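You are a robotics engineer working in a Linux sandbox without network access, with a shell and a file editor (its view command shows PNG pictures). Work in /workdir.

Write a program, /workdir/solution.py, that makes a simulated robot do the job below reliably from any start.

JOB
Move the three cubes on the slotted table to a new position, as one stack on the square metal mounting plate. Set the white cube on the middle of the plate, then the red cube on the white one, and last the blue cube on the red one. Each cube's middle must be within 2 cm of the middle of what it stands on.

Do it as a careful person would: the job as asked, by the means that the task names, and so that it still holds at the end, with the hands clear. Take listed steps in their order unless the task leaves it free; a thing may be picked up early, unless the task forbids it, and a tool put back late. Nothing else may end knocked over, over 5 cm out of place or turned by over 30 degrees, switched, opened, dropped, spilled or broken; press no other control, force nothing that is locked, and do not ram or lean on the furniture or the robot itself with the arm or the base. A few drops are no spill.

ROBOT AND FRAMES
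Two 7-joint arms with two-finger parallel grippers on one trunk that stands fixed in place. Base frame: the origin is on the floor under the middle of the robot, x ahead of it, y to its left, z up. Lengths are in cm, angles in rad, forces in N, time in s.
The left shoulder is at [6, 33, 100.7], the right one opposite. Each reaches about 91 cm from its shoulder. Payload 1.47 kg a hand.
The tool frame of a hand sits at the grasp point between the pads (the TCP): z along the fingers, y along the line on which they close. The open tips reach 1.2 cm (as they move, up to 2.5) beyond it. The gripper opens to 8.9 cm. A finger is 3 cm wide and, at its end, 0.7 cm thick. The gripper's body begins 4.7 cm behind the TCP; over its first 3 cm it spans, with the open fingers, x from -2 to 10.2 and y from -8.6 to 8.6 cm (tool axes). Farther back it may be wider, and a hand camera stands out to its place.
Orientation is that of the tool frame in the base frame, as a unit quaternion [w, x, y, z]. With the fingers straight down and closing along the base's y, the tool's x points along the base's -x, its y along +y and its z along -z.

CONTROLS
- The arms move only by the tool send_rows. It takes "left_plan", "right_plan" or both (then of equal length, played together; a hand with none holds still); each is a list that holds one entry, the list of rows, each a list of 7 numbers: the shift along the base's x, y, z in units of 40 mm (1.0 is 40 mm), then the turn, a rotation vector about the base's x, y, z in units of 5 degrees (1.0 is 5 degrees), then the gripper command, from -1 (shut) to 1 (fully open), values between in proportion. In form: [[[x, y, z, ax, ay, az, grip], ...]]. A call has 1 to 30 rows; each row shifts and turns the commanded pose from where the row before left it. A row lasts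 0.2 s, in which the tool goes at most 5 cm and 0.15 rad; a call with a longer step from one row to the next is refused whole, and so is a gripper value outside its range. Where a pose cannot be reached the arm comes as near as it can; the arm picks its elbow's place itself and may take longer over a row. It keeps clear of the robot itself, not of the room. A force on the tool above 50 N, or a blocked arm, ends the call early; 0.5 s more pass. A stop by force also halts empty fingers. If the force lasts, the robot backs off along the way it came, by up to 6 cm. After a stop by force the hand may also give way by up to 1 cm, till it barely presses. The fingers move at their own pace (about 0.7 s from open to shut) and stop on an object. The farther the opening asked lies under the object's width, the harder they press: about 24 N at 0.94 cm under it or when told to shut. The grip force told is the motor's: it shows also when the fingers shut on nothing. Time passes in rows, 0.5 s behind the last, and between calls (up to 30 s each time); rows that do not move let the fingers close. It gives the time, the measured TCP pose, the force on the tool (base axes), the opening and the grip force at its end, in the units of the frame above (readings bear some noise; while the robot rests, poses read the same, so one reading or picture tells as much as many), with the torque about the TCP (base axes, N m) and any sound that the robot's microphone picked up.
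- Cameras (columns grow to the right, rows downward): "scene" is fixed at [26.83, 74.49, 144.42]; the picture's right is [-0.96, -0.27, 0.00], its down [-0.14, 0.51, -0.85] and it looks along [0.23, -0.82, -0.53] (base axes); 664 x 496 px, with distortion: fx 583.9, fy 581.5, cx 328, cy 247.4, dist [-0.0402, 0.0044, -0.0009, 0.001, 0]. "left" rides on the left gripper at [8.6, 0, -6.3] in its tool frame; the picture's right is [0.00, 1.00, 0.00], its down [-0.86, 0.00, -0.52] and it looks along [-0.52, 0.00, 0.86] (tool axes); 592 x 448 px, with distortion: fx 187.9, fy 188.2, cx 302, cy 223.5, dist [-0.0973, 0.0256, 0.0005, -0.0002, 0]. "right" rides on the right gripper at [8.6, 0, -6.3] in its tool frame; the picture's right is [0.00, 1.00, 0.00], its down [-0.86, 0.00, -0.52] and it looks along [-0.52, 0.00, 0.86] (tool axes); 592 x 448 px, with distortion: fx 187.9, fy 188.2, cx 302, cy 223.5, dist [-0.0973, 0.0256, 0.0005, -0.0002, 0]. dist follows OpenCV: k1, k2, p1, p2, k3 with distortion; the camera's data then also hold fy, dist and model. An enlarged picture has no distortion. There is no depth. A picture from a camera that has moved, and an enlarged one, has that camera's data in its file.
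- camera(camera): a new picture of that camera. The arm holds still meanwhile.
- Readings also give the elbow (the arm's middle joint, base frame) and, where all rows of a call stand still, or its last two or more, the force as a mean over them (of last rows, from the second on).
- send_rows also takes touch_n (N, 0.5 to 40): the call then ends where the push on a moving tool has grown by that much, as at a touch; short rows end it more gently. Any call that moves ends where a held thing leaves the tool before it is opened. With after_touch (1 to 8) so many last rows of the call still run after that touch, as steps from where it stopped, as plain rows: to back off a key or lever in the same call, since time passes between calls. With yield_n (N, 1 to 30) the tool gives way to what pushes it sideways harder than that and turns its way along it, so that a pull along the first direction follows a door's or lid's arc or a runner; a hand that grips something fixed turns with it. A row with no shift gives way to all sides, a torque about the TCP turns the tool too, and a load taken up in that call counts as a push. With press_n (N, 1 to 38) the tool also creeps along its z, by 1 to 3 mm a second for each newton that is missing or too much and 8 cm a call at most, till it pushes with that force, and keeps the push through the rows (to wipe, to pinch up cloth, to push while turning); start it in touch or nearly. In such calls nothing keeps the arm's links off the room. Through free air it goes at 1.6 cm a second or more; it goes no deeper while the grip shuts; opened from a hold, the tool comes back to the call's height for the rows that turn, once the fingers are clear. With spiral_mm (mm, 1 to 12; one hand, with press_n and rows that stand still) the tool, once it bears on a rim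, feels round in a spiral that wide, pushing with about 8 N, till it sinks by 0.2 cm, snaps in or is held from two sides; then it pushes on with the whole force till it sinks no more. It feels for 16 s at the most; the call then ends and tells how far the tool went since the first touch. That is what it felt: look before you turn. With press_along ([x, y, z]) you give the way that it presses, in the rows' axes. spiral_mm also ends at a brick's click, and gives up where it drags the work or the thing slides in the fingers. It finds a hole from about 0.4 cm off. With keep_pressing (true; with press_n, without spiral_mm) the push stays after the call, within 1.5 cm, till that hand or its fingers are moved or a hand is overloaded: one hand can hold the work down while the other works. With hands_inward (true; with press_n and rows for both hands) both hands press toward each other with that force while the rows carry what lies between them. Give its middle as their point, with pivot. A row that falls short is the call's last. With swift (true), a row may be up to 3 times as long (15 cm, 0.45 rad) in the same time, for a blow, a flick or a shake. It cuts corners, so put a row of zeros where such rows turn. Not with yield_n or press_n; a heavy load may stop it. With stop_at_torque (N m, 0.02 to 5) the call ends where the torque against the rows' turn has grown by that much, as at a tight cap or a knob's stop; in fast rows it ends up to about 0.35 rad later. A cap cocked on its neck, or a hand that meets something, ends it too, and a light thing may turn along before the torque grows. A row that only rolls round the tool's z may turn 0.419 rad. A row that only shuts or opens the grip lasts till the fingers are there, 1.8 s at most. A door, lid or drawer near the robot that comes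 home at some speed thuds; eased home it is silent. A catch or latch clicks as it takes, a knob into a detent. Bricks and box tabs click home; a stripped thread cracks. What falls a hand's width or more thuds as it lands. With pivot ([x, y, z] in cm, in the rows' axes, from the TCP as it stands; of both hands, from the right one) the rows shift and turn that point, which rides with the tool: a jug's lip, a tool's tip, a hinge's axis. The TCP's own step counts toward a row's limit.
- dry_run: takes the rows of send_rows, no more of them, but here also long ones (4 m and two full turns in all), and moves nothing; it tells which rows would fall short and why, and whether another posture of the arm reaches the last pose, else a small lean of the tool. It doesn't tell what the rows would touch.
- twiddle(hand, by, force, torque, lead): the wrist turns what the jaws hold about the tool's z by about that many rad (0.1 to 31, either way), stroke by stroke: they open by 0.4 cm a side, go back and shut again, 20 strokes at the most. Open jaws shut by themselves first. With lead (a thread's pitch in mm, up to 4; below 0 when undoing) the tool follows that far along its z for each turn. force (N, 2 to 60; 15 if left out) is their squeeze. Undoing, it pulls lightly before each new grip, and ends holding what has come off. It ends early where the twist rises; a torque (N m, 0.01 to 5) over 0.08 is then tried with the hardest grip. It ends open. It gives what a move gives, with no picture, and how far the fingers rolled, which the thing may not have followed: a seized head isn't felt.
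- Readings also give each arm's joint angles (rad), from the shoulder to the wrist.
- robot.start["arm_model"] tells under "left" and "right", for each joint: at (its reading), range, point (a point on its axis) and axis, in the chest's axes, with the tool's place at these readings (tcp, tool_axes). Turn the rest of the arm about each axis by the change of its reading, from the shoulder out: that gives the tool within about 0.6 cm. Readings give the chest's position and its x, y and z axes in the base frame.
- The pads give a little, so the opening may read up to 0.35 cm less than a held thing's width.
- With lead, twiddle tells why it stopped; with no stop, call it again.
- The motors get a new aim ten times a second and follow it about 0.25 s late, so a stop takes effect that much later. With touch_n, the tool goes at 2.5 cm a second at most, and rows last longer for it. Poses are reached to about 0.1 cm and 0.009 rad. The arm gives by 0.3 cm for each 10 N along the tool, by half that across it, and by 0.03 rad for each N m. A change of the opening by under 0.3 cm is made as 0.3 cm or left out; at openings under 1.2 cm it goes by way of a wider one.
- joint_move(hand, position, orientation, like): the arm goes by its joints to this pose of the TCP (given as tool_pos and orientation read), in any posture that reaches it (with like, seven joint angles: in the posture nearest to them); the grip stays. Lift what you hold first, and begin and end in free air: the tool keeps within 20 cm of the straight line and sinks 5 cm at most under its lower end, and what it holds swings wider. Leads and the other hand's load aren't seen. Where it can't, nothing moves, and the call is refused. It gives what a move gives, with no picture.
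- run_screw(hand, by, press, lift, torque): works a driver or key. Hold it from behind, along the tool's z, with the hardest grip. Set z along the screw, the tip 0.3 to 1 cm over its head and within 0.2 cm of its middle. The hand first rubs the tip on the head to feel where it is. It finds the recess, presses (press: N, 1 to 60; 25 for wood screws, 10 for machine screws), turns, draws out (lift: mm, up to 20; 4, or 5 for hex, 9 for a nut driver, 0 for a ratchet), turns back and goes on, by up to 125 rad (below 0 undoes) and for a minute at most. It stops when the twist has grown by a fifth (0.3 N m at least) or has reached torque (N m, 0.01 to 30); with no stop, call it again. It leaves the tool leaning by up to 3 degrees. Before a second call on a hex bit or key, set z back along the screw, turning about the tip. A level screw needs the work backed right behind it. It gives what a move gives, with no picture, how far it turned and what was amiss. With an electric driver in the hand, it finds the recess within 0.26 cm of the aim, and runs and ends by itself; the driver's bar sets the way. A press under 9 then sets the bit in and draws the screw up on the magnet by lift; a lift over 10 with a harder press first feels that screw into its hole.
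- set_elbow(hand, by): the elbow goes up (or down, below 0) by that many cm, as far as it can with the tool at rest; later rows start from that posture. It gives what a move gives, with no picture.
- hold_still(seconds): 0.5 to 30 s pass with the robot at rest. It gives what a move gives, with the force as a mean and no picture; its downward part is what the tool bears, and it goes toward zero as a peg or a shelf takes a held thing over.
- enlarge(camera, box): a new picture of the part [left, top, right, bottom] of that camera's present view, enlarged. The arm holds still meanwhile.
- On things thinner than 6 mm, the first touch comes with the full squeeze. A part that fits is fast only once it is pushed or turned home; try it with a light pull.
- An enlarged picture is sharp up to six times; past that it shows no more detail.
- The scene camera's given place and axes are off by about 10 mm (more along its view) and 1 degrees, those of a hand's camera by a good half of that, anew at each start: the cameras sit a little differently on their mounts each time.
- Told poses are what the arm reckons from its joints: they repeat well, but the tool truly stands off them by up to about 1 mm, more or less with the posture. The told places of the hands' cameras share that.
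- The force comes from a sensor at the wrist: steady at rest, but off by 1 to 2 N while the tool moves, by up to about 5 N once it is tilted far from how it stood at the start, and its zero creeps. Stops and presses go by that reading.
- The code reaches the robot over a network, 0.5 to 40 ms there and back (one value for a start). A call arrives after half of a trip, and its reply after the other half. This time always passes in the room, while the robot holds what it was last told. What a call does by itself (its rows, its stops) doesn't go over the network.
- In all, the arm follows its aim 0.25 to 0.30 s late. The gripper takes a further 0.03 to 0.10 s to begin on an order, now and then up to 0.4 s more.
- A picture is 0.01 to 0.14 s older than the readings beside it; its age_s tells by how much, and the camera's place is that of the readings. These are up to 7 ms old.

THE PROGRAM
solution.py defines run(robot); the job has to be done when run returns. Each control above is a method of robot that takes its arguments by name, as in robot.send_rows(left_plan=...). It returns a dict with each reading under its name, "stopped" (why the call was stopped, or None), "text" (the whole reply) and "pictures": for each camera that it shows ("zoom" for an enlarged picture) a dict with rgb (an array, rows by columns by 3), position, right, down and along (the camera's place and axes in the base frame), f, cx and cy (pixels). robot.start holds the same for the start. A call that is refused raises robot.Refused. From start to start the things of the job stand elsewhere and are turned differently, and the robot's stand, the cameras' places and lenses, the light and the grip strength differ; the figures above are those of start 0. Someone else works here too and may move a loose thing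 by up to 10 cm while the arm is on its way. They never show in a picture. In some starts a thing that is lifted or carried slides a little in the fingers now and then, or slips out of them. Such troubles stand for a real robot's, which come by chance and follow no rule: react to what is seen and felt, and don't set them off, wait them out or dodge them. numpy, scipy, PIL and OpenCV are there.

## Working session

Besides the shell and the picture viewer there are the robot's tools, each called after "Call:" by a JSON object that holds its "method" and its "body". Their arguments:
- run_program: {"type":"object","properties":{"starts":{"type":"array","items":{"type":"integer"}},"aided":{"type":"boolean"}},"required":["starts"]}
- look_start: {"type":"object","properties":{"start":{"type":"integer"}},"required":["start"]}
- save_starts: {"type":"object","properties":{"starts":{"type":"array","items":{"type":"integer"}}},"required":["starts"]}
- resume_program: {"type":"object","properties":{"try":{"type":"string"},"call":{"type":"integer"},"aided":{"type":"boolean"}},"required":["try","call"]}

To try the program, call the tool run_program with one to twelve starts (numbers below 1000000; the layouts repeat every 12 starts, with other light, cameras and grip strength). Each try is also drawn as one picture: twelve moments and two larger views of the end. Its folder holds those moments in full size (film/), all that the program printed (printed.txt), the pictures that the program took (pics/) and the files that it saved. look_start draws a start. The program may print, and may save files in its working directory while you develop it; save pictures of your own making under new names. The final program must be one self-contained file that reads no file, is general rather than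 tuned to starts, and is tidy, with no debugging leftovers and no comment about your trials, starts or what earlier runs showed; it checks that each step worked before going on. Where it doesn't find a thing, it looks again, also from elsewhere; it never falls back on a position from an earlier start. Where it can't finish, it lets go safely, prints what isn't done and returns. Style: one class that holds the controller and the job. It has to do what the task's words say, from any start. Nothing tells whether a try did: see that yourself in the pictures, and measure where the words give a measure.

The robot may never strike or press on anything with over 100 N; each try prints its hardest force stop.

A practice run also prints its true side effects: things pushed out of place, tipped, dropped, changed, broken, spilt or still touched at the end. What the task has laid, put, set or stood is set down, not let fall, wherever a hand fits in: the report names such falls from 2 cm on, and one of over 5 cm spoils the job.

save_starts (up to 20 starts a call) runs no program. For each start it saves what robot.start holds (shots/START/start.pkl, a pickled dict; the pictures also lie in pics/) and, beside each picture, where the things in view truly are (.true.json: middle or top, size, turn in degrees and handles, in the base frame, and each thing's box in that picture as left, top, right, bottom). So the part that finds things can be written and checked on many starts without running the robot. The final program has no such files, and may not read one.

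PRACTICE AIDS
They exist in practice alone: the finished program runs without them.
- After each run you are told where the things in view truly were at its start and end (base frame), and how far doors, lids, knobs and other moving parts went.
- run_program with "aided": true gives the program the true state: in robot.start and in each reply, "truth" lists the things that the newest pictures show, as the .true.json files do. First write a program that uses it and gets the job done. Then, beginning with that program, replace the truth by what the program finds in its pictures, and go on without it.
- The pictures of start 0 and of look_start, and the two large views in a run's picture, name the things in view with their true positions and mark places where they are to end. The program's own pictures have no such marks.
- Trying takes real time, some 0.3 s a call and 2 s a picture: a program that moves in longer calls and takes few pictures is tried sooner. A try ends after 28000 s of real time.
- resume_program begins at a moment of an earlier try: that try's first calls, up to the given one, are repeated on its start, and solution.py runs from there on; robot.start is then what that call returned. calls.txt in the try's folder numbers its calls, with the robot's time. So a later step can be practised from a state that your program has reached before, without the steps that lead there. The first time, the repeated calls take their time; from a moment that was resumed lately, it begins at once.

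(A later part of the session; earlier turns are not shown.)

View /workdir/pics/t.png

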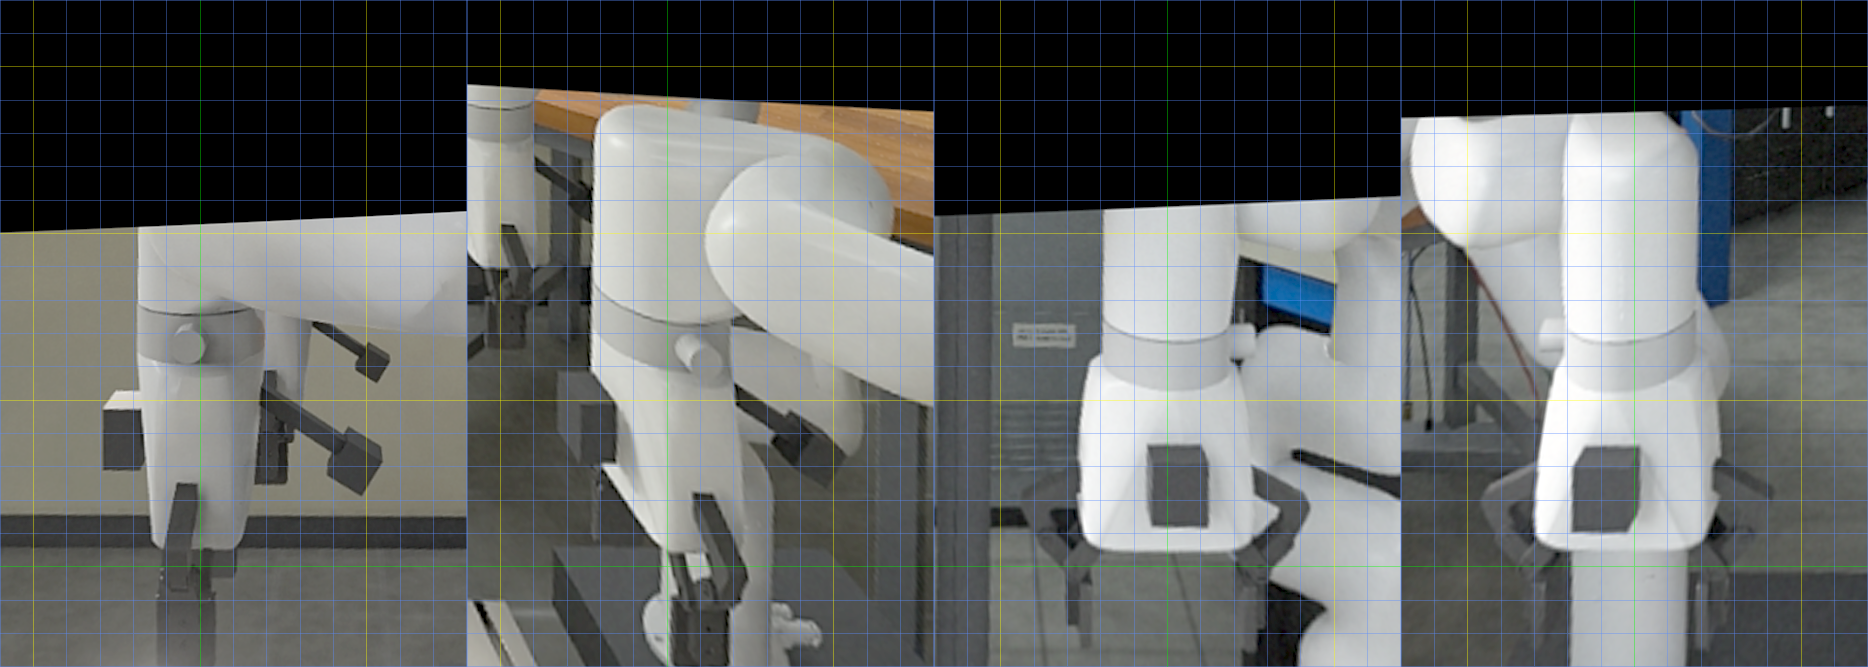

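View /workdir/pics/t2.png

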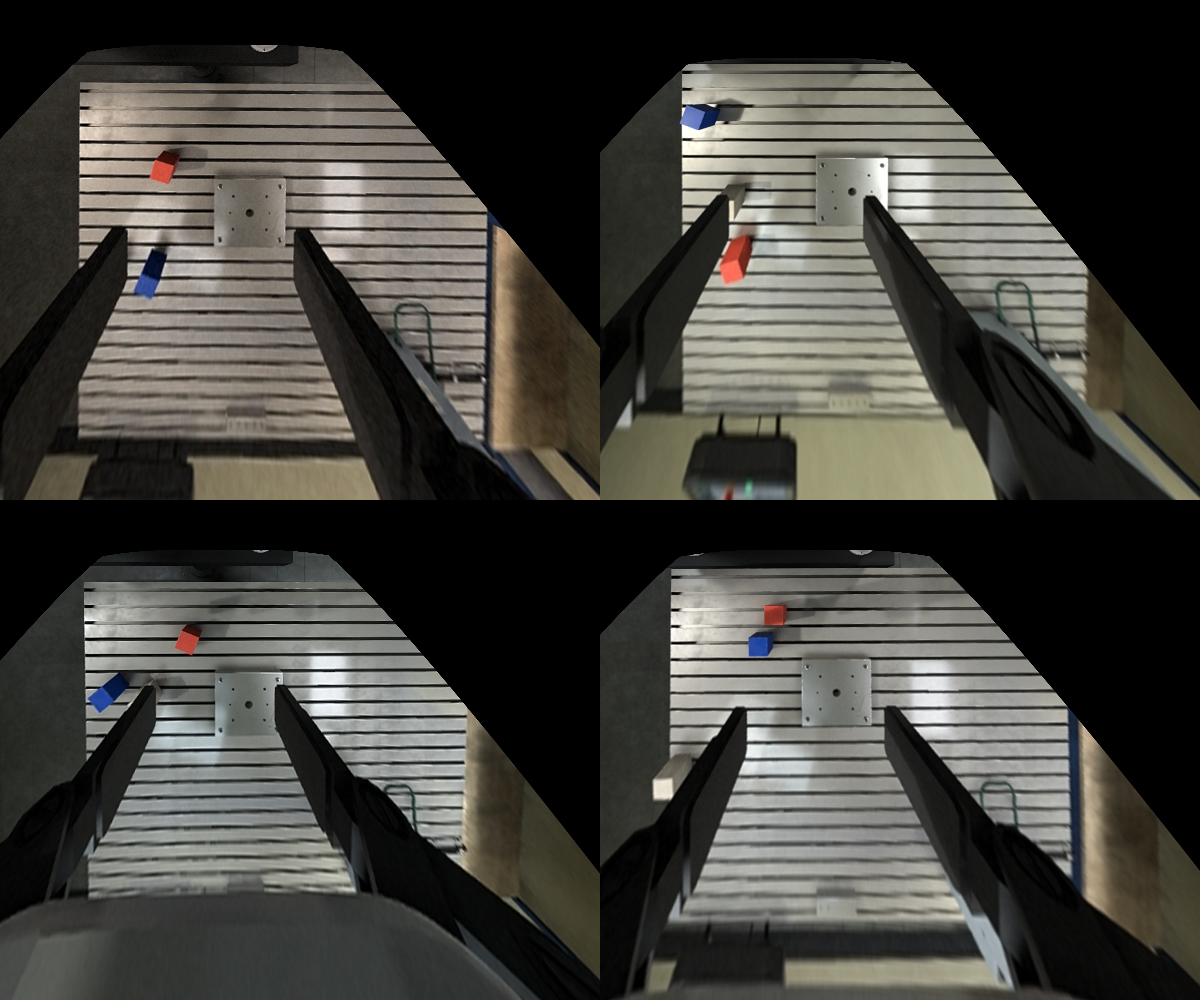

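```bash
cd /workdir; cat > solution.py <<'EOF'
"""Aided development version: motion from the true state, records pictures."""
import itertools, pickle
import cv2
import numpy as np
from scipy.spatial.transform import Rotation

ORDER = ("white", "red", "blue")
HANDS = ("left", "right")
EDGE = 5.0
PLATE_HALF = np.array([10.0, 10.0, 0.75])
FULL_OPEN = 8.9
GRIP_RISE = 0.7
HOVER = 9.0
UP = np.array([0.0, 0.0, 1.0])


def frame(position=(0, 0, 0), turn=np.eye(3)):
    pose = np.eye(4)
    pose[:3, :3], pose[:3, 3] = turn, position
    return pose

def about(axis, degrees):
    return Rotation.from_euler(axis, degrees, degrees=True).as_matrix()

def raised(pose, height):
    return frame(pose[:3, 3] + height * UP, pose[:3, :3])

def placed(pose, points):
    return np.asarray(points) @ pose[:3, :3].T + pose[:3, 3]

def wrapped(degrees, period=360.0):
    return (degrees + period / 2) % period - period / 2

def tool_turn(heading, lean):
    return about("z", heading) @ about("y", -lean) @ about("x", 180)


class Setback(Exception):
    pass


class CubeStacker:
    def __init__(self, robot):
        self.robot = robot
        self.state = robot.start
        self.opening = {hand: FULL_OPEN for hand in HANDS}
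        self.shoulder, self.roll_sign, self.mount = {}, {}, {}
        for hand in HANDS:
            arm = robot.start["arm_model"][hand]
            self.shoulder[hand] = np.add(robot.start["chest position"], arm["point"][0])
            self.roll_sign[hand] = -np.sign(np.dot(arm["axis"][6], arm["tool_axes"][2]))
            p = robot.start["pictures"][hand]
            self.mount[hand] = np.linalg.inv(self.tool(hand)) @ frame(p["position"], np.c_[p["right"], p["down"], p["along"]])
        self.cubes = {}
        self.held = None
        self.log = []
        self.take_truth(robot.start)

    def take_truth(self, reply):
        for t in reply["truth"]:
            n = t["name"].split()[0]
            if n == "mounting":
                self.plate = frame(t["top"]); self.table = t["top"][2] - 1.5
            elif n in ORDER:
                self.cubes[n] = frame(t["centre"], about("z", wrapped(t["yaw"], 90)))

    def tool(self, hand):
        w, x, y, z = self.state[hand + "_orientation"]
        return frame(self.state[hand + "_tool_pos"], Rotation.from_quat([x, y, z, w]).as_matrix())

    def snap(self, cam, tag, point=None, radius=None):
        if point is None:
            r = self.robot.camera(camera=cam); p = r["pictures"][cam]
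        else:
            if cam == "scene":
                q = self.robot.start["pictures"]["scene"]; C = frame(q["position"], np.c_[q["right"], q["down"], q["along"]])
            else:
                q = self.robot.start["pictures"][cam]; C = self.tool(cam) @ self.mount[cam]
            d = placed(np.linalg.inv(C), point); xy = d[:2] / d[2]; r2 = xy @ xy
            uv = xy * (1 + q["dist"][0] * r2 + q["dist"][1] * r2 * r2) * q["f"] + [q["cx"], q["cy"]]
            h = q["f"] * radius / d[2]; H, W = q["rgb"].shape[:2]
            box = [max(0, uv[0] - h), max(0, uv[1] - h), min(W, uv[0] + h), min(H, uv[1] + h)]
            r = self.robot.enlarge(camera=cam, box=[int(b) for b in box]); p = r["pictures"]["zoom"]
        self.log.append(dict(tag=tag, cam=cam, pic=p, truth=r["truth"], tool={h: self.tool(h) for h in HANDS},
                             width={h: self.state[h + "_gripper_width"] for h in HANDS}, held=self.held, zoom=point is not None))
        old = dict(self.cubes)
        self.take_truth(r)
        for n in self.cubes:
            if n in old and np.linalg.norm(old[n][:3, 3] - self.cubes[n][:3, 3]) > .5 and not (self.held and self.held[1] == n):
                print(f"   t={self.state['time_s']} {tag}: {n} was {old[n][:3,3]} now", [t for t in r["truth"] if t["name"].startswith(n)])
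        return r

    def bearing(self, hand, point):
        x, y = point[:2] - self.shoulder[hand][:2]
        return np.degrees(np.arctan2(y, x))

    def twist(self, hand, pose):
        return wrapped(np.degrees(np.arctan2(pose[0, 1], -pose[1, 1])) - self.bearing(hand, pose[:3, 3]))

    def wrist(self, hand, pose):
        axis = pose[:3, 2]
        hub = pose[:3, 3] - 24.7 * axis
        inward = self.shoulder[hand] - hub
        inward -= axis * (inward @ axis)
        return hub + 7.6 * inward / np.linalg.norm(inward)

    def stretch(self, hand, pose):
        return np.linalg.norm(self.wrist(hand, pose) - self.shoulder[hand])

    def in_reach(self, hand, pose):
        return 24 < self.stretch(hand, pose) < 63 and abs(self.twist(hand, pose)) < 130

    def outline(self, hand, pose, opening, load=None):
        side = opening / 2
        tip = 2.1 - 0.9 * (opening - EDGE) / (FULL_OPEN - EDGE)
        balls = [(x, s * (side + r), z, r) for s in (-1, 1) for x in (-1.1, 0, 1.1)
                 for z, r in ((tip - 0.4, 0.4), (0, 0.5), (-1.5, 0.7))]
        balls += [(0, s * y, z, r) for s in (-1, 1)
                  for y, z, r in ((side + 1.2, -3, 1.5), (side + 2.6, -6, 1.7), (3, -7.2, 2.5), (2, -11, 3.6))]
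        balls += [(0, 0, -7.2, 2.5), (-4.2, 0, -11, 2.2), (8.6, 0, -6.9, 2.3), (5.5, 0, -9.5, 1.5),
                  (0, 0, -16, 4.5), (0, 0, -21, 4.5)]
        if load is not None:
            balls += [(*placed(load, c), 0.5) for c in itertools.product((-2, 0, 2), repeat=3)]
        balls = np.array(balls)
        wrist = self.wrist(hand, pose)
        forearm = wrist + np.outer([0, 0.1, 0.2], self.shoulder[hand] - wrist)
        return np.r_[placed(pose, balls[:, :3]), forearm], np.r_[balls[:, 3], [6.0] * 3]

    def clearance(self, hand, pose, opening, skip=(), load=None):
        centres, radii = self.outline(hand, pose, opening, load)
        boxes = [(cube, EDGE / 2) for name, cube in self.cubes.items() if name not in skip]
        boxes.append((raised(self.plate, -PLATE_HALF[2]), PLATE_HALF))
        gaps = [centres[:, 2] - self.table]
        for box, half in boxes:
            beyond = np.abs(placed(np.linalg.inv(box), centres)) - half
            gaps.append(np.linalg.norm(np.maximum(beyond, 0), axis=1) + np.minimum(beyond.max(axis=1), 0))
        return (np.min(gaps, axis=0) - radii).min()

    def between(self, hand, start, goal, step=4.0, turn=0.12):
        twists = [self.twist(hand, start), self.twist(hand, goal)]
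        if abs(twists[0]) > 130:
            roll = self.roll_sign[hand] * np.degrees(self.state[hand + "_joint angles"][6])
            twists[0] = roll + wrapped(twists[0] - roll)
        first, last = (t + self.bearing(hand, p[:3, 3]) for t, p in zip(twists, (start, goal)))
        rest = about("z", -first) @ start[:3, :3]
        swing = Rotation.from_matrix(about("z", -last) @ goal[:3, :3] @ rest.T).as_rotvec()
        shift = goal[:3, 3] - start[:3, 3]
        angle = np.hypot(np.radians(last - first), np.linalg.norm(swing))
        count = int(max(np.linalg.norm(shift) / step, angle / turn)) + 1
        return [frame(start[:3, 3] + s * shift,
                      about("z", first + s * (last - first)) @ Rotation.from_rotvec(s * swing).as_matrix() @ rest)
                for s in np.arange(1, count + 1) / count]

    def path(self, hand, start, stops, **pace):
        poses = [start]
        for stop in stops:
            poses += self.between(hand, poses[-1], stop, **pace)
        return poses

    def rows(self, hand, poses):
        grip = 2 * self.opening[hand] / FULL_OPEN - 1
        return [[*((b[:3, 3] - a[:3, 3]) / 4).tolist(),
                 *(Rotation.from_matrix(b[:3, :3] @ a[:3, :3].T).as_rotvec(degrees=True) / 5).tolist(), grip]
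                for a, b in zip(poses, poses[1:])]

    def route(self, hand, start, goal, load=None, skip=()):
        opening = FULL_OPEN if load is None else EDGE
        for level in self.table + np.arange(10.5, 31, 2.5):
            ends = [raised(p, max(0.0, level - p[2, 3])) for p in (start, goal)]
            line = self.between(hand, *ends)
            middle = line[(len(line) - 1) // 2]
            inward = (self.shoulder[hand] - middle[:3, 3]) * [1, 1, 0]
            for pull in (0, 0.15, 0.3):
                via = [frame(middle[:3, 3] + pull * inward, middle[:3, :3])] if pull else []
                poses = self.path(hand, ends[0], via + ends[1:])[1:]
                if all(22 < self.stretch(hand, p) < 63.8 and self.clearance(hand, p, opening, skip, load) > 2 for p in poses):
                    lift = ends[:1] if level > start[2, 3] + 0.3 else []
                    drop = [goal] if level > goal[2, 3] else []
                    return lift + via + ends[1:] + drop
        return None

    def feasible(self, hand, stops):
        rows = self.rows(hand, self.path(hand, self.tool(hand), stops, step=25, turn=0.8))
        text = self.robot.dry_run(**{hand + "_plan": [rows[:30]]})["text"]
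        if "short" in text: print("   dry:", text)
        return "short" not in text

    def send(self, hand, rows, **options):
        for first in range(0, len(rows), 30):
            self.state = self.robot.send_rows(**{hand + "_plan": [rows[first:first + 30]]}, **options)
            extra = [l for l in self.state["text"].split("\n") if not l.startswith(("left_", "right_", "chest", "time_s", "left joints", "right joints"))]
            if extra: print("   ", self.state["time_s"], extra)
            if self.state["stopped"]:
                return False
        return True

    def move(self, hand, stops):
        for stop in stops:
            if not self.send(hand, self.rows(hand, self.path(hand, self.tool(hand), [stop]))):
                raise Setback("stopped: " + self.state["stopped"])
            if np.linalg.norm(self.tool(hand)[:3, 3] - stop[:3, 3]) > 1:
                raise Setback("fell short")
        print("     at", hand, self.state["time_s"], self.state[hand + "_tool_pos"], "elbow", self.state[hand + "_elbow"], self.state[hand + "_joint angles"], self.state[hand + "_gripper_width"])

    def travel(self, hand, goal):
        load, skip = (self.held[2], [self.held[1]]) if self.held else (None, [])
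        stops = self.route(hand, self.tool(hand), goal, load, skip)
        if stops is None:
            raise Setback("no route")
        self.move(hand, stops)

    def park(self, hand):
        side = np.sign(self.shoulder[hand][1])
        goal = frame(self.shoulder[hand] + [30, 20 * side, 10], tool_turn(20 * side, 0))
        if np.linalg.norm(self.tool(hand)[:3, 3] - goal[:3, 3]) > 2:
            self.travel(hand, goal)

    def call_up(self, hand):
        self.park(HANDS[hand == "left"])

    def set_opening(self, hand, opening):
        self.opening[hand] = opening
        self.send(hand, self.rows(hand, [np.eye(4)] * 2))

    def view_from(self, hand, point, distance, twist, lean):
        options = []
        bearing = self.bearing(hand, point)
        for t, l in itertools.product(range(-120, 121, 15), range(-10, 51, 10)):
            pose = frame((0, 0, 0), tool_turn(bearing + t, l))
            pose[:3, 3] = point - placed(pose @ self.mount[hand], np.array([0, -0.1, 1]) * distance)
            if self.in_reach(hand, pose):
                options.append((abs(t - twist) + 2 * abs(l - lean), pose))
        self.call_up(hand)
        for _, pose in sorted(options, key=lambda o: o[0])[:12]:
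            if self.clearance(hand, pose, FULL_OPEN) > 2.5:
                stops = self.route(hand, self.tool(hand), pose)
                if stops and self.feasible(hand, stops):
                    self.move(hand, stops)
                    return True
        print("no view", hand, point)
        return False

    def set_down_poses(self, hand, target, load):
        poses = [target @ frame(turn=about("z", 90 * k)) @ np.linalg.inv(load) for k in range(4)]
        poses = [p for p in poses if self.in_reach(hand, p) and self.in_reach(hand, raised(p, self.rise_over(p)))]
        return sorted(poses, key=lambda p: abs(self.twist(hand, p)))

    def rise_over(self, pose):
        return max(5.5, self.table + 10.5 - pose[2, 3])

    def spots(self, name):
        spots = []
        for x, y in itertools.product((38, 44, 50, 56), (-8, -2, 4, 10)):
            point = np.array([x, y, self.table + EDGE / 2])
            room = min([np.linalg.norm((c[:3, 3] - point)[:2]) for n, c in self.cubes.items() if n != name] + [14])
            rim = np.abs(placed(np.linalg.inv(self.plate), point)[:2]).max() - PLATE_HALF[0]
            if room > 9 and rim > 6:
                spots.append((np.hypot(x - 48, y) - 3 * room, frame(point, about("z", self.bearing("left", point)))))
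        return [s for _, s in sorted(spots, key=lambda s: s[0])]

    def plans(self, name, target):
        cube = self.cubes[name]
        plans = []
        for hand, k, lean in itertools.product(HANDS, range(4), (0, 10, 20, 30, 40, 50, -15, -25)):
            grasp = cube @ frame(GRIP_RISE * UP, tool_turn(90 * k, lean))
            if not (self.in_reach(hand, grasp) and self.in_reach(hand, raised(grasp, HOVER))):
                continue
            for opening in (FULL_OPEN, 7.0):
                room = self.clearance(hand, raised(grasp, 0.6), opening, [name])
                if room > 0.9:
                    break
            if room < 0.2:
                continue
            load = np.linalg.inv(grasp) @ cube
            cost = abs(lean) + max(0, abs(lean) - 30) * 2 + 0.1 * abs(self.twist(hand, grasp)) + 10 * (opening < FULL_OPEN) + 60 * max(0, 1 - room) + 3 * max(0, self.stretch(hand, raised(grasp, HOVER)) - 60)
            if target is not None and self.set_down_poses(hand, target, load):
                plans.append((cost, hand, grasp, opening, target))
            elif target is None or hand == "right":
                plans.append((cost + 40, hand, grasp, opening, None))
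        return sorted(plans, key=lambda p: p[0])

    def approach(self, name, target):
        for cost, hand, grasp, opening, goal in self.plans(name, target)[:10]:
            self.call_up(hand)
            hover = raised(grasp, HOVER)
            stops = self.route(hand, self.tool(hand), hover)
            if stops and self.feasible(hand, stops + [grasp]):
                print("plan", name, round(cost), hand, "lean", round(np.degrees(np.arcsin(grasp[2, 0]))), "twist", round(self.twist(hand, grasp)), opening, "direct" if goal is not None else "relay")
                self.move(hand, stops)
                return hand, grasp, opening, goal
        raise Setback("no grasp")

    def lower(self, hand, goal, step, force):
        return not self.send(hand, self.rows(hand, self.path(hand, self.tool(hand), [goal], step=step)), touch_n=force)

    def transfer(self, name, target):
        while True:
            before = self.cubes[name]
            hand, grasp, opening, goal = self.approach(name, target)
            self.snap(hand, "hover_wide " + name)
            self.snap(hand, "hover " + name, before[:3, 3], 8)
            if np.linalg.norm(self.cubes[name][:3, 3] - before[:3, 3]) < .3:
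                break
        if opening != self.opening[hand]:
            self.set_opening(hand, opening)
        if self.lower(hand, grasp, 0.5, 4):
            raise Setback("touch on the way down")
        self.snap(hand, "around " + name, self.cubes[name][:3, 3], 6)
        self.set_opening(hand, 0)
        print("  width", self.state[hand + "_gripper_width"], self.state[hand + "_gripper_force"])
        if abs(self.state[hand + "_gripper_width"] - EDGE) > 0.5:
            raise Setback("missed")
        self.held = (hand, name, np.linalg.inv(self.tool(hand)) @ self.cubes[name])
        self.move(hand, [raised(grasp, self.rise_over(grasp))])
        self.look_held()
        for spot in ([goal] if goal is not None else self.spots(name)):
            poses = self.set_down_poses(hand, spot, self.held[2])
            if poses:
                break
        else:
            raise Setback("nowhere to put")
        pose = poses[0]
        self.travel(hand, raised(pose, self.rise_over(pose)))
        self.snap(hand, "over " + name, spot[:3, 3] + 1 * UP, 9)
        self.look_held()
        self.move(hand, [raised(pose, 2)])
        touched = self.lower(hand, raised(pose, -1), 0.2, 3)
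        print("  touch", touched, round(self.tool(hand)[2, 3] - pose[2, 3], 2), self.state[hand + "_contact_force"], self.state[hand + "_gripper_width"])
        self.set_opening(hand, FULL_OPEN)
        self.held = None
        self.cubes[name] = spot
        self.move(hand, [raised(pose, self.rise_over(pose))])
        self.snap(hand, "after " + name, spot[:3, 3], 9)

    def look_held(self):
        hand, name, load = self.held
        r = self.snap(hand, "held " + name, self.tool(hand)[:3, 3], 6)
        print("  held", np.round(load[:3, 3], 2), "->", np.round((np.linalg.inv(self.tool(hand)) @ self.cubes[name])[:3, 3], 2), [(t["yaw"], t["tilt"]) for t in r["truth"] if t["name"].startswith(name)], self.state[hand + "_gripper_width"], self.state[hand + "_gripper_force"])

    def next_job(self):
        for k, name in enumerate(ORDER):
            target = raised(self.plate, EDGE / 2) if k == 0 else raised(self.cubes[ORDER[k - 1]], EDGE)
            if np.linalg.norm(self.cubes[name][:3, 3] - target[:3, 3]) > 0.8:
                return name, target

    def run(self):
        for cam in ("scene", "left", "right"):
            self.log.append(dict(tag="start", cam=cam, pic=self.robot.start["pictures"][cam], truth=self.robot.start["truth"], tool={h: self.tool(h) for h in HANDS}, width={h: 8.9 for h in HANDS}, held=None, zoom=False))
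        centre = self.plate[:3, 3]
        for hand, views in (("left", ((-75, 0, 22), (0, 35, 22), (75, 0, 22))), ("right", ((0, 50, 28), (-60, 30, 30)))):
            for twist, lean, d in views:
                if self.view_from(hand, centre, d, twist, lean):
                    self.snap(hand, "plate", centre, 11)
        for point in ((45, -12), (72, -10)):
            point = np.array([*point, self.table])
            if self.view_from("right", point, 34, 0, 25):
                self.snap("right", "survey_wide"); self.snap("right", "survey", point, 22)
        for _ in range(12):
            job = self.next_job()
            if not job:
                break
            try:
                self.transfer(*job)
            except Setback as why:
                print("SETBACK", self.state["time_s"], why)
                self.held = None
                for hand in HANDS:
                    if self.opening[hand] < FULL_OPEN: self.set_opening(hand, FULL_OPEN)
                    t = self.tool(hand)
                    if t[2, 3] < self.table + 12: self.move(hand, [raised(t, self.table + 12 - t[2, 3])])
                    self.snap(hand, "lost_wide")
                self.snap("scene", "lost_wide")
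        for twist in (-90, 90):
            if self.view_from("left", centre + 7.5 * UP, 26, twist, -10):
                self.snap("left", "final", centre + 7.5 * UP, 12)
        self.park("left"); self.park("right")
        self.snap("scene", "final", centre + 7.5 * UP, 14)


def run(robot):
    job = CubeStacker(robot)
    try:
        job.run()
    finally:
        pickle.dump(job.log, open("log.pkl", "wb"))
EOF
```

```text
(no output)
```

Call:
{"method": "run_program", "body": {"starts": [0,6], "aided": true}}

```text
start 0: the program ran to its end; ended at 124 s after 103 calls; force stops 0; side effects: none; picture: runs/003_start0/film.png
truly, at the start (base frame, cm): white cube middle [77.6, -14.1, 87.5], turned -173.0 degrees; mounting plate top [61.5, 24.8, 86.5], turned 90.0 degrees; red cube middle [47.8, 1.6, 87.5], turned 73.0 degrees; blue cube middle [76.9, -2.1, 87.5], turned 156.0 degrees
truly, at the end (base frame, cm): white cube middle [61.5, 24.7, 89.0], turned -90.0 degrees; red cube middle [61.5, 24.6, 94.0], turned 90.0 degrees; blue cube middle [61.5, 24.5, 99.0], turned 180.0 degrees
346, -0.464, 1.67, 0.168, 1.166, 0.024] 8.9
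plan red 2 left lean 0 twist 20 8.9 direct
     at left 76.8 [47.87, 1.64, 97.17] elbow [13.61, 26.1, 128.71] [0.853, 0.176, -0.225, 1.819, 0.042, 1.147, 0.312] 8.9
  width 4.99 23.7
     at left 83.8 [47.79, 1.71, 95.41] elbow [13.91, 25.9, 128.51] [0.831, 0.188, -0.201, 1.85, 0.037, 1.11, 0.314] 4.99
  held [-0.07 -0.07  0.68] -> [-0.08  0.04  0.61] [(73.0, 1)] 4.99 23.5
     at left 85.8 [61.62, 24.5, 100.31] elbow [19.1, 27.9, 127.01] [0.541, 0.326, -0.469, 1.559, 0.155, 1.292, 0.051] 4.99
  held [-0.07 -0.07  0.68] -> [-0.02 -0.    0.71] [(90.0, 0)] 4.99 23.8
     at left 86.7 [61.52, 24.77, 96.6] elbow [19.51, 27.69, 126.72] [0.534, 0.342, -0.461, 1.641, 0.169, 1.204, 0.038] 4.99
    89.9 ["stopped in row 13 (left hand): the force on the tool changed by as much as was asked; the commanded pose now lies on the row's line, as far along as the tool got"]
  touch True -0.04 [0.3, 0.4, 0.7] 4.99
     at left 92.0 [61.56, 24.69, 100.16] elbow [19.11, 28.09, 127.0] [0.524, 0.323, -0.454, 1.562, 0.154, 1.293, 0.052] 8.9
plan blue 36 left lean 30 twist 2 8.9 direct
     at left 95.9 [76.9, -2.04, 97.2] elbow [27.7, 20.0, 116.3] [0.585, 0.845, -0.22, 1.0, 0.182, 0.798, -0.03] 8.9
  width 4.99 24.4
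     at left 103.0 [76.9, -2.03, 95.44] elbow [27.7, 20.09, 116.39] [0.578, 0.841, -0.197, 1.061, 0.173, 0.728, -0.038] 4.99
  held [-0.37  0.02  0.67] -> [-0.35  0.06  0.65] [(156.0, 0)] 4.99 24.4
     at left 105.4 [61.42, 24.57, 105.22] elbow [9.1, 33.59, 130.29] [0.63, -0.089, -0.447, 2.087, -0.209, 0.62, 0.307] 4.99
  held [-0.37  0.02  0.67] -> [-0.38 -0.03  0.61] [(180.0, 0)] 4.99 23.9
     at left 106.2 [61.57, 24.65, 101.93] elbow [9.9, 33.0, 130.18] [0.618, -0.052, -0.447, 2.147, -0.213, 0.525, 0.326] 4.99
    109.4 ["stopped in row 13 (left hand): the force on the tool changed by as much as was asked; the commanded pose now lies on the row's line, as far along as the tool got"]
  touch True -0.01 [0.0, 0.2, 0.7] 4.99
     at left 111.5 [61.49, 24.65, 105.25] elbow [9.19, 33.49, 130.3] [0.609, -0.084, -0.428, 2.077, -0.204, 0.634, 0.302] 8.9
     at left 115.3 [60.69, 19.38, 110.65] elbow [20.21, 26.2, 125.99] [0.559, 0.386, -0.337, 1.162, -0.049, 1.634, -1.477] 8.9
     at left 121.3 [62.3, 30.15, 110.65] elbow [22.49, 28.09, 124.99] [0.518, 0.483, -0.838, 1.133, 0.517, 1.733, 1.222] 8.9
     at left 124.0 [35.96, 53.02, 110.77] elbow [-4.72, 44.69, 125.9] [0.592, -0.674, -0.794, 1.997, -0.463, 1.641, 0.232] 8.9

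start 6: the program ran to its end; ended at 157 s after 122 calls; force stops 0; side effects: none; picture: runs/003_start6/film.png
truly, at the start (base frame, cm): white cube middle [83.8, -9.3, 87.5], turned 37.0 degrees; mounting plate top [66.5, 24.9, 86.5], turned 90.0 degrees; red cube middle [51.1, 5.0, 87.5], turned 136.0 degrees; blue cube middle [62.7, -22.9, 87.5], turned 169.0 degrees
truly, at the end (base frame, cm): white cube middle [66.5, 24.9, 89.0], turned 91.0 degrees; mounting plate top [66.5, 24.9, 86.5], turned 90.0 degrees; red cube middle [66.6, 24.8, 94.0], turned -179.0 degrees; blue cube middle [66.6, 24.6, 99.0], turned -88.0 degrees
1, 126.21] [-0.044, 0.367, 0.265, 1.56, -0.099, 1.229, 0.426] 8.89
  width 4.99 27.8
     at right 109.0 [62.64, -22.88, 95.44] elbow [21.5, -32.21, 126.11] [-0.031, 0.375, 0.251, 1.599, -0.099, 1.182, 0.436] 4.99
  held [0.07 0.11 0.6 ] -> [0.06 0.01 0.54] [(169.0, 0)] 4.99 27.6
     at right 111.5 [49.9, -2.03, 95.6] elbow [17.39, -28.68, 127.81] [0.147, 0.26, 0.518, 1.787, -0.138, 1.126, -0.182] 4.99
  held [0.07 0.11 0.6 ] -> [ 0.02 -0.02  0.6 ] [(-129.0, 0)] 4.99 27.7
     at right 112.7 [49.88, -2.02, 90.12] elbow [19.0, -28.29, 127.11] [0.161, 0.321, 0.503, 1.871, -0.182, 0.991, -0.161] 4.99
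    115.8 ["stopped in row 13 (right hand): the force on the tool changed by as much as was asked; the commanded pose now lies on the row's line, as far along as the tool got"]
  touch True 0.0 [-0.1, 0.2, 0.2] 4.99
     at right 117.8 [49.87, -2.01, 95.56] elbow [17.42, -28.59, 127.9] [0.157, 0.258, 0.511, 1.789, -0.141, 1.124, -0.178] 8.89
     at right 121.2 [35.93, -53.01, 110.61] elbow [-0.3, -31.09, 129.7] [-0.41, -0.396, -0.14, 2.026, -0.051, 1.506, -0.187] 8.89
plan blue 0 left lean 0 twist 1 8.9 direct
     at left 125.6 [50.01, -1.8, 97.19] elbow [14.7, 21.62, 126.78] [1.1, 0.34, -0.51, 1.637, 0.175, 1.21, -0.11] 8.89
  width 4.99 28.1
     at left 133.2 [49.88, -1.92, 95.32] elbow [15.01, 21.49, 126.71] [1.072, 0.347, -0.468, 1.672, 0.168, 1.164, -0.103] 4.99
  held [ 0.01 -0.2   0.74] -> [0.07 0.05 0.72] [(-127.0, 0)] 4.99 27.8
     at left 135.7 [66.65, 24.63, 105.31] elbow [24.7, 25.4, 122.61] [0.559, 0.602, -0.705, 1.084, 0.377, 1.573, -0.031] 4.99
  held [ 0.01 -0.2   0.74] -> [0.15 0.03 0.71] [(-88.0, 0)] 4.99 27.8
     at left 136.6 [66.54, 24.58, 101.77] elbow [23.92, 24.92, 122.99] [0.599, 0.579, -0.702, 1.227, 0.365, 1.457, -0.04] 4.99
    139.8 ["stopped in row 14 (left hand): the force on the tool changed by as much as was asked; the commanded pose now lies on the row's line, as far along as the tool got"]
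  touch True 0.0 [0.0, 0.3, 0.9] 4.99
     at left 142.1 [66.59, 24.62, 105.24] elbow [24.61, 25.5, 122.71] [0.55, 0.593, -0.681, 1.091, 0.356, 1.566, -0.023] 8.89
     at left 146.0 [64.4, 19.65, 110.62] elbow [22.9, 25.19, 123.89] [0.543, 0.508, -0.408, 1.004, 0.023, 1.63, -1.78] 8.89
     at left 153.3 [65.89, 30.46, 110.68] elbow [25.69, 28.11, 122.39] [0.449, 0.634, -0.911, 0.948, 0.667, 1.775, 1.468] 8.89
     at left 157.1 [36.04, 53.01, 110.64] elbow [-4.4, 46.18, 125.29] [0.668, -0.707, -0.829, 1.983, -0.501, 1.676, 0.271] 8.89
```

```bash
cd /workdir; ls runs/003_start0; python3 - <<'EOF'
s=open('solution.py').read()
s=s.replace('class Setback(Exception):','''OUT = []
def print(*a):
    OUT.append(" ".join(str(x) for x in a))


class Setback(Exception):''',1)
s=s.replace('''        pickle.dump(job.log''','''        open("out.txt", "w").write("\\n".join(OUT))
        pickle.dump(job.log''')
open('solution.py','w').write(s)
EOF
cp solution.py dev/aided_v1.py
```

```text
calls.txt
film
film.png
log.pkl
pics
printed.txt
solution.py
```

Call:
{"method": "run_program", "body": {"starts": [1,2,3,4,5,7,8,9,10,11,12,14], "aided": true}}

```text
start 1: the program ran to its end; ended at 111 s after 88 calls; force stops 0; side effects: none; picture: runs/004_start1/film.png
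truly, at the start (base frame, cm): white cube middle [51.5, -27.7, 87.5], turned 66.0 degrees; mounting plate top [61.5, 19.9, 86.5], turned 90.0 degrees; red cube middle [39.1, -7.8, 87.5], turned 132.0 degrees; blue cube middle [71.6, 2.2, 87.5], turned -65.0 degrees
truly, at the end (base frame, cm): white cube middle [61.4, 20.1, 89.0], turned 90.0 degrees; mounting plate top [61.5, 19.9, 86.5], turned 90.0 degrees; red cube middle [61.5, 20.2, 94.0], turned 180.0 degrees; blue cube middle [61.6, 20.2, 99.0], turned 0.0 degrees

start 2: the program ran to its end; ended at 126 s after 104 calls; force stops 0; side effects: none; picture: runs/004_start2/film.png
truly, at the start (base frame, cm): white cube middle [67.2, -22.8, 87.5], turned -106.0 degrees; mounting plate top [66.5, 24.9, 86.5], turned 90.0 degrees; red cube middle [81.3, 11.1, 87.5], turned 155.0 degrees; blue cube middle [43.7, 0.8, 87.5], turned 105.0 degrees
truly, at the end (base frame, cm): white cube middle [66.4, 24.8, 89.0], turned 0.0 degrees; mounting plate top [66.5, 24.9, 86.5], turned 90.0 degrees; red cube middle [66.4, 24.7, 94.0], turned 180.0 degrees; blue cube middle [66.4, 24.6, 99.0], turned 180.0 degrees

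start 3: the program ran to its end; ended at 134 s after 105 calls; force stops 0; side effects: none; picture: runs/004_start3/film.png
truly, at the start (base frame, cm): white cube middle [58.2, -8.7, 87.5], turned 0.0 degrees; mounting plate top [56.5, 24.8, 86.5], turned 90.0 degrees; red cube middle [73.7, -6.9, 87.5], turned 108.0 degrees; blue cube middle [35.0, -16.5, 87.5], turned 159.0 degrees
truly, at the end (base frame, cm): white cube middle [56.6, 24.9, 89.0], turned 0.0 degrees; red cube middle [56.6, 24.7, 94.0], turned -180.0 degrees; blue cube middle [56.7, 24.7, 99.0], turned 180.0 degrees

start 4: the program ran to its end; ended at 108 s after 87 calls; force stops 0; side effects: none; picture: runs/004_start4/film.png
truly, at the start (base frame, cm): white cube middle [58.7, -25.6, 87.5], turned -67.0 degrees; mounting plate top [56.5, 19.9, 86.5], turned 90.0 degrees; red cube middle [59.8, -6.2, 87.5], turned -93.0 degrees; blue cube middle [61.0, -14.0, 87.5], turned -55.0 degrees
truly, at the end (base frame, cm): white cube middle [56.7, 19.9, 89.0], turned 0.0 degrees; red cube middle [56.7, 19.9, 94.0], turned 0.0 degrees; blue cube middle [56.5, 19.7, 99.0], turned 0.0 degrees

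start 5: the program ran to its end; ended at 138 s after 104 calls; force stops 0; side effects: none; picture: runs/004_start5/film.png
truly, at the start (base frame, cm): white cube middle [64.0, -21.5, 87.5], turned 31.0 degrees; mounting plate top [61.5, 24.9, 86.5], turned 90.0 degrees; red cube middle [47.7, -21.9, 87.5], turned -119.0 degrees; blue cube middle [78.7, -11.8, 87.5], turned -54.0 degrees
truly, at the end (base frame, cm): white cube middle [61.6, 24.8, 89.0], turned 90.0 degrees; mounting plate top [61.5, 24.9, 86.5], turned 90.0 degrees; red cube middle [61.5, 24.7, 94.0], turned -90.0 degrees; blue cube middle [61.6, 24.7, 99.0], turned 0.0 degrees

start 7: the program ran to its end; ended at 103 s after 86 calls; force stops 0; side effects: none; picture: runs/004_start7/film.png
truly, at the start (base frame, cm): white cube middle [58.3, -4.6, 87.5], turned -149.0 degrees; mounting plate top [61.5, 24.9, 86.5], turned 90.0 degrees; red cube middle [41.2, 7.5, 87.5], turned -113.0 degrees; blue cube middle [56.1, -14.7, 87.5], turned -51.0 degrees
truly, at the end (base frame, cm): white cube middle [61.4, 24.7, 89.0], turned -90.0 degrees; mounting plate top [61.5, 24.9, 86.5], turned 90.0 degrees; red cube middle [61.5, 24.8, 94.0], turned -90.0 degrees; blue cube middle [61.6, 24.7, 99.0], turned 1.0 degrees

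start 8: the program ran to its end; ended at 113 s after 87 calls; force stops 0; side effects: none; picture: runs/004_start8/film.png
truly, at the start (base frame, cm): white cube middle [49.9, -3.2, 87.5], turned -16.0 degrees; mounting plate top [61.5, 24.8, 86.5], turned 90.0 degrees; red cube middle [73.9, -2.7, 87.5], turned 39.0 degrees; blue cube middle [53.3, -19.5, 87.5], turned 5.0 degrees
truly, at the end (base frame, cm): white cube middle [61.6, 24.6, 89.0], turned -1.0 degrees; mounting plate top [61.5, 24.8, 86.5], turned 90.0 degrees; red cube middle [61.6, 24.5, 94.0], turned 88.0 degrees; blue cube middle [61.5, 24.4, 99.0], turned 88.0 degrees

start 9: the program ran to its end; ended at 103 s after 86 calls; force stops 0; side effects: none; picture: runs/004_start9/film.png
truly, at the start (base frame, cm): white cube middle [48.4, -12.3, 87.5], turned -77.0 degrees; mounting plate top [56.5, 19.9, 86.5], turned 90.0 degrees; red cube middle [47.7, 4.3, 87.5], turned 16.0 degrees; blue cube middle [57.5, -9.9, 87.5], turned 154.0 degrees
truly, at the end (base frame, cm): white cube middle [56.4, 20.0, 89.0], turned -90.0 degrees; mounting plate top [56.5, 19.9, 86.5], turned 90.0 degrees; red cube middle [56.4, 20.1, 94.0], turned 90.0 degrees; blue cube middle [56.4, 20.2, 99.0], turned 180.0 degrees

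start 10: the program ran to its end; ended at 106 s after 86 calls; force stops 0; side effects: none; picture: runs/004_start10/film.png
truly, at the start (base frame, cm): white cube middle [46.6, -10.1, 87.5], turned -93.0 degrees; mounting plate top [56.5, 24.9, 86.5], turned 90.0 degrees; red cube middle [63.7, 0.4, 87.5], turned 117.0 degrees; blue cube middle [31.3, -8.1, 87.5], turned -133.0 degrees
truly, at the end (base frame, cm): white cube middle [56.6, 25.0, 89.0], turned -90.0 degrees; mounting plate top [56.5, 24.9, 86.5], turned 90.0 degrees; red cube middle [56.7, 25.0, 94.0], turned 180.0 degrees; blue cube middle [56.7, 24.9, 99.0], turned -90.0 degrees

start 11: the program ran to its end; ended at 106 s after 86 calls; force stops 0; side effects: none; picture: runs/004_start11/film.png
truly, at the start (base frame, cm): white cube middle [78.1, -25.8, 87.5], turned 94.0 degrees; mounting plate top [56.5, 19.9, 86.5], turned 90.0 degrees; red cube middle [33.5, 2.7, 87.5], turned -91.0 degrees; blue cube middle [41.7, -1.4, 87.5], turned -89.0 degrees
truly, at the end (base frame, cm): white cube middle [56.4, 20.0, 89.0], turned 180.0 degrees; mounting plate top [56.5, 19.9, 86.5], turned 90.0 degrees; red cube middle [56.4, 20.1, 94.0], turned -90.0 degrees; blue cube middle [56.3, 20.3, 99.0], turned -89.0 degrees

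start 12: the program ran to its end; ended at 122 s after 103 calls; force stops 0; side effects: none; picture: runs/004_start12/film.png
truly, at the start (base frame, cm): white cube middle [77.6, -14.1, 87.5], turned -173.0 degrees; mounting plate top [61.5, 24.9, 86.5], turned 90.0 degrees; red cube middle [47.8, 1.6, 87.5], turned 73.0 degrees; blue cube middle [76.9, -2.1, 87.5], turned 156.0 degrees
truly, at the end (base frame, cm): white cube middle [61.5, 24.9, 89.0], turned -90.0 degrees; mounting plate top [61.5, 24.9, 86.5], turned 90.0 degrees; red cube middle [61.5, 24.8, 94.0], turned 89.0 degrees; blue cube middle [61.5, 24.7, 99.0], turned 179.0 degrees

start 14: the program ran to its end; ended at 125 s after 104 calls; force stops 0; side effects: none; picture: runs/004_start14/film.png
truly, at the start (base frame, cm): white cube middle [67.2, -22.8, 87.5], turned -106.0 degrees; mounting plate top [66.5, 24.9, 86.5], turned 90.0 degrees; red cube middle [81.3, 11.1, 87.5], turned 155.0 degrees; blue cube middle [43.7, 0.8, 87.5], turned 105.0 degrees
truly, at the end (base frame, cm): white cube middle [66.5, 24.9, 89.0], turned 0.0 degrees; mounting plate top [66.5, 24.9, 86.5], turned 90.0 degrees; red cube middle [66.5, 24.8, 94.0], turned -180.0 degrees; blue cube middle [66.5, 24.7, 99.0], turned -179.0 degrees
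```

```bash
cd /workdir/runs; for d in 004_*; do echo == $d; grep -E 'plan|SETBACK|was \[|dry|no view|held|touch|width' $d/out.txt | grep -v 'stopped in row' | awk '/held/{ if (gsub(/x/,"x")>=0) h=h" "; } !/held|width|touch/{print}' | cut -c1-250; done; grep -h 'touch' 004_*/out.txt | awk '{print $3}' | sort -n | uniq -c | tr '\n' ';'; grep -h held 004_*/out.txt | grep -vE ', [01]\)\]'; grep -h -o 'elbow \[[^]]*\]' 004_*/out.txt | awk '{print $4}' | tr -d ']' | sort -n | head -3
```

```text
== 004_start1
plan white 33 right lean 30 twist -31 8.9 direct
plan red 0 left lean 0 twist 3 8.9 direct
plan blue 28 left lean 20 twist -40 8.9 direct
== 004_start10
plan white 4 left lean 0 twist 44 8.9 direct
plan red 11 left lean 0 twist -34 8.9 direct
plan blue 2 left lean 0 twist 15 8.9 direct
== 004_start11
plan white 20 right lean 20 twist -2 8.9 direct
plan red 5 left lean 0 twist 47 8.9 direct
plan blue 4 left lean 0 twist 45 8.9 direct
== 004_start12
plan white 64 right lean 20 twist -8 8.9 relay
plan white 0 left lean 0 twist 1 8.9 direct
plan red 2 left lean 0 twist 20 8.9 direct
plan blue 36 left lean 30 twist 2 8.9 direct
== 004_start14
plan white 43 right lean 0 twist -25 8.9 relay
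plan white 2 left lean 0 twist 0 8.9 direct
plan red 35 left lean 30 twist -9 8.9 direct
plan blue 3 left lean 0 twist -34 8.9 direct
== 004_start2
plan white 43 right lean 0 twist -25 8.9 relay
plan white 2 left lean 0 twist 0 8.9 direct
plan red 35 left lean 30 twist -9 8.9 direct
plan blue 3 left lean 0 twist -34 8.9 direct
== 004_start3
plan white 13 left lean 0 twist 39 8.9 direct
plan red 60 right lean 20 twist -3 8.9 relay
plan red 0 left lean 0 twist -1 8.9 direct
plan blue 4 left lean 0 twist 39 8.9 direct
== 004_start4
plan white 21 right lean 20 twist 15 8.9 direct
plan red 14 left lean 0 twist -57 8.9 direct
plan blue 21 left lean 20 twist -14 8.9 direct
== 004_start5
plan white 40 left lean 30 twist -16 8.9 direct
plan red 15 left lean 10 twist 24 8.9 direct
plan blue 72 right lean 30 twist 20 8.9 relay
plan blue 0 left lean 0 twist 0 8.9 direct
== 004_start7
plan white 4 left lean 0 twist -23 8.9 direct
plan red 1 left lean 0 twist 13 8.9 direct
plan blue 13 left lean 10 twist -7 8.9 direct
== 004_start8
plan white 2 left lean 0 twist 24 8.9 direct
plan red 34 left lean 30 twist -23 8.9 direct
plan blue 24 left lean 20 twist -37 8.9 direct
== 004_start9
plan white 6 left lean 0 twist 60 8.9 direct
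plan red 4 left lean 0 twist -39 8.9 direct
plan blue 11 left lean 10 twist 14 8.9 direct
      1 -0.05;      1 -0.03;      2 -0.02;      6 -0.01;      1 -0.0;      2 0.0;      9 0.01;      1 0.02;      2 0.03;      1 0.04;      1 0.06;      1 0.1;      1 0.44;      1 0.47;      1 0.52;      1 0.55;      1 0.56;      1 0.64;      1 0.67;      2 0.69;      1 0.73;      1 0.76;      1 0.98;      1 1.16;  held [-0.31  0.1   0.5 ] -> [-0.55 -0.06  0.74] [(90.0, 4)] 5.02 28.4
  held [-0.06  0.2   0.62] -> [-0.21 -0.12  1.29] [(-89.0, 2)] 5.01 22.3
  held [-0.35  0.03  0.64] -> [-0.57  0.01  1.15] [(142.0, 4)] 5.0 27.2
  held [-0.1   0.01  0.6 ] -> [-0.23 -0.01  1.17] [(180.0, 4)] 5.0 26.8
111.51
112.31
114.31
```

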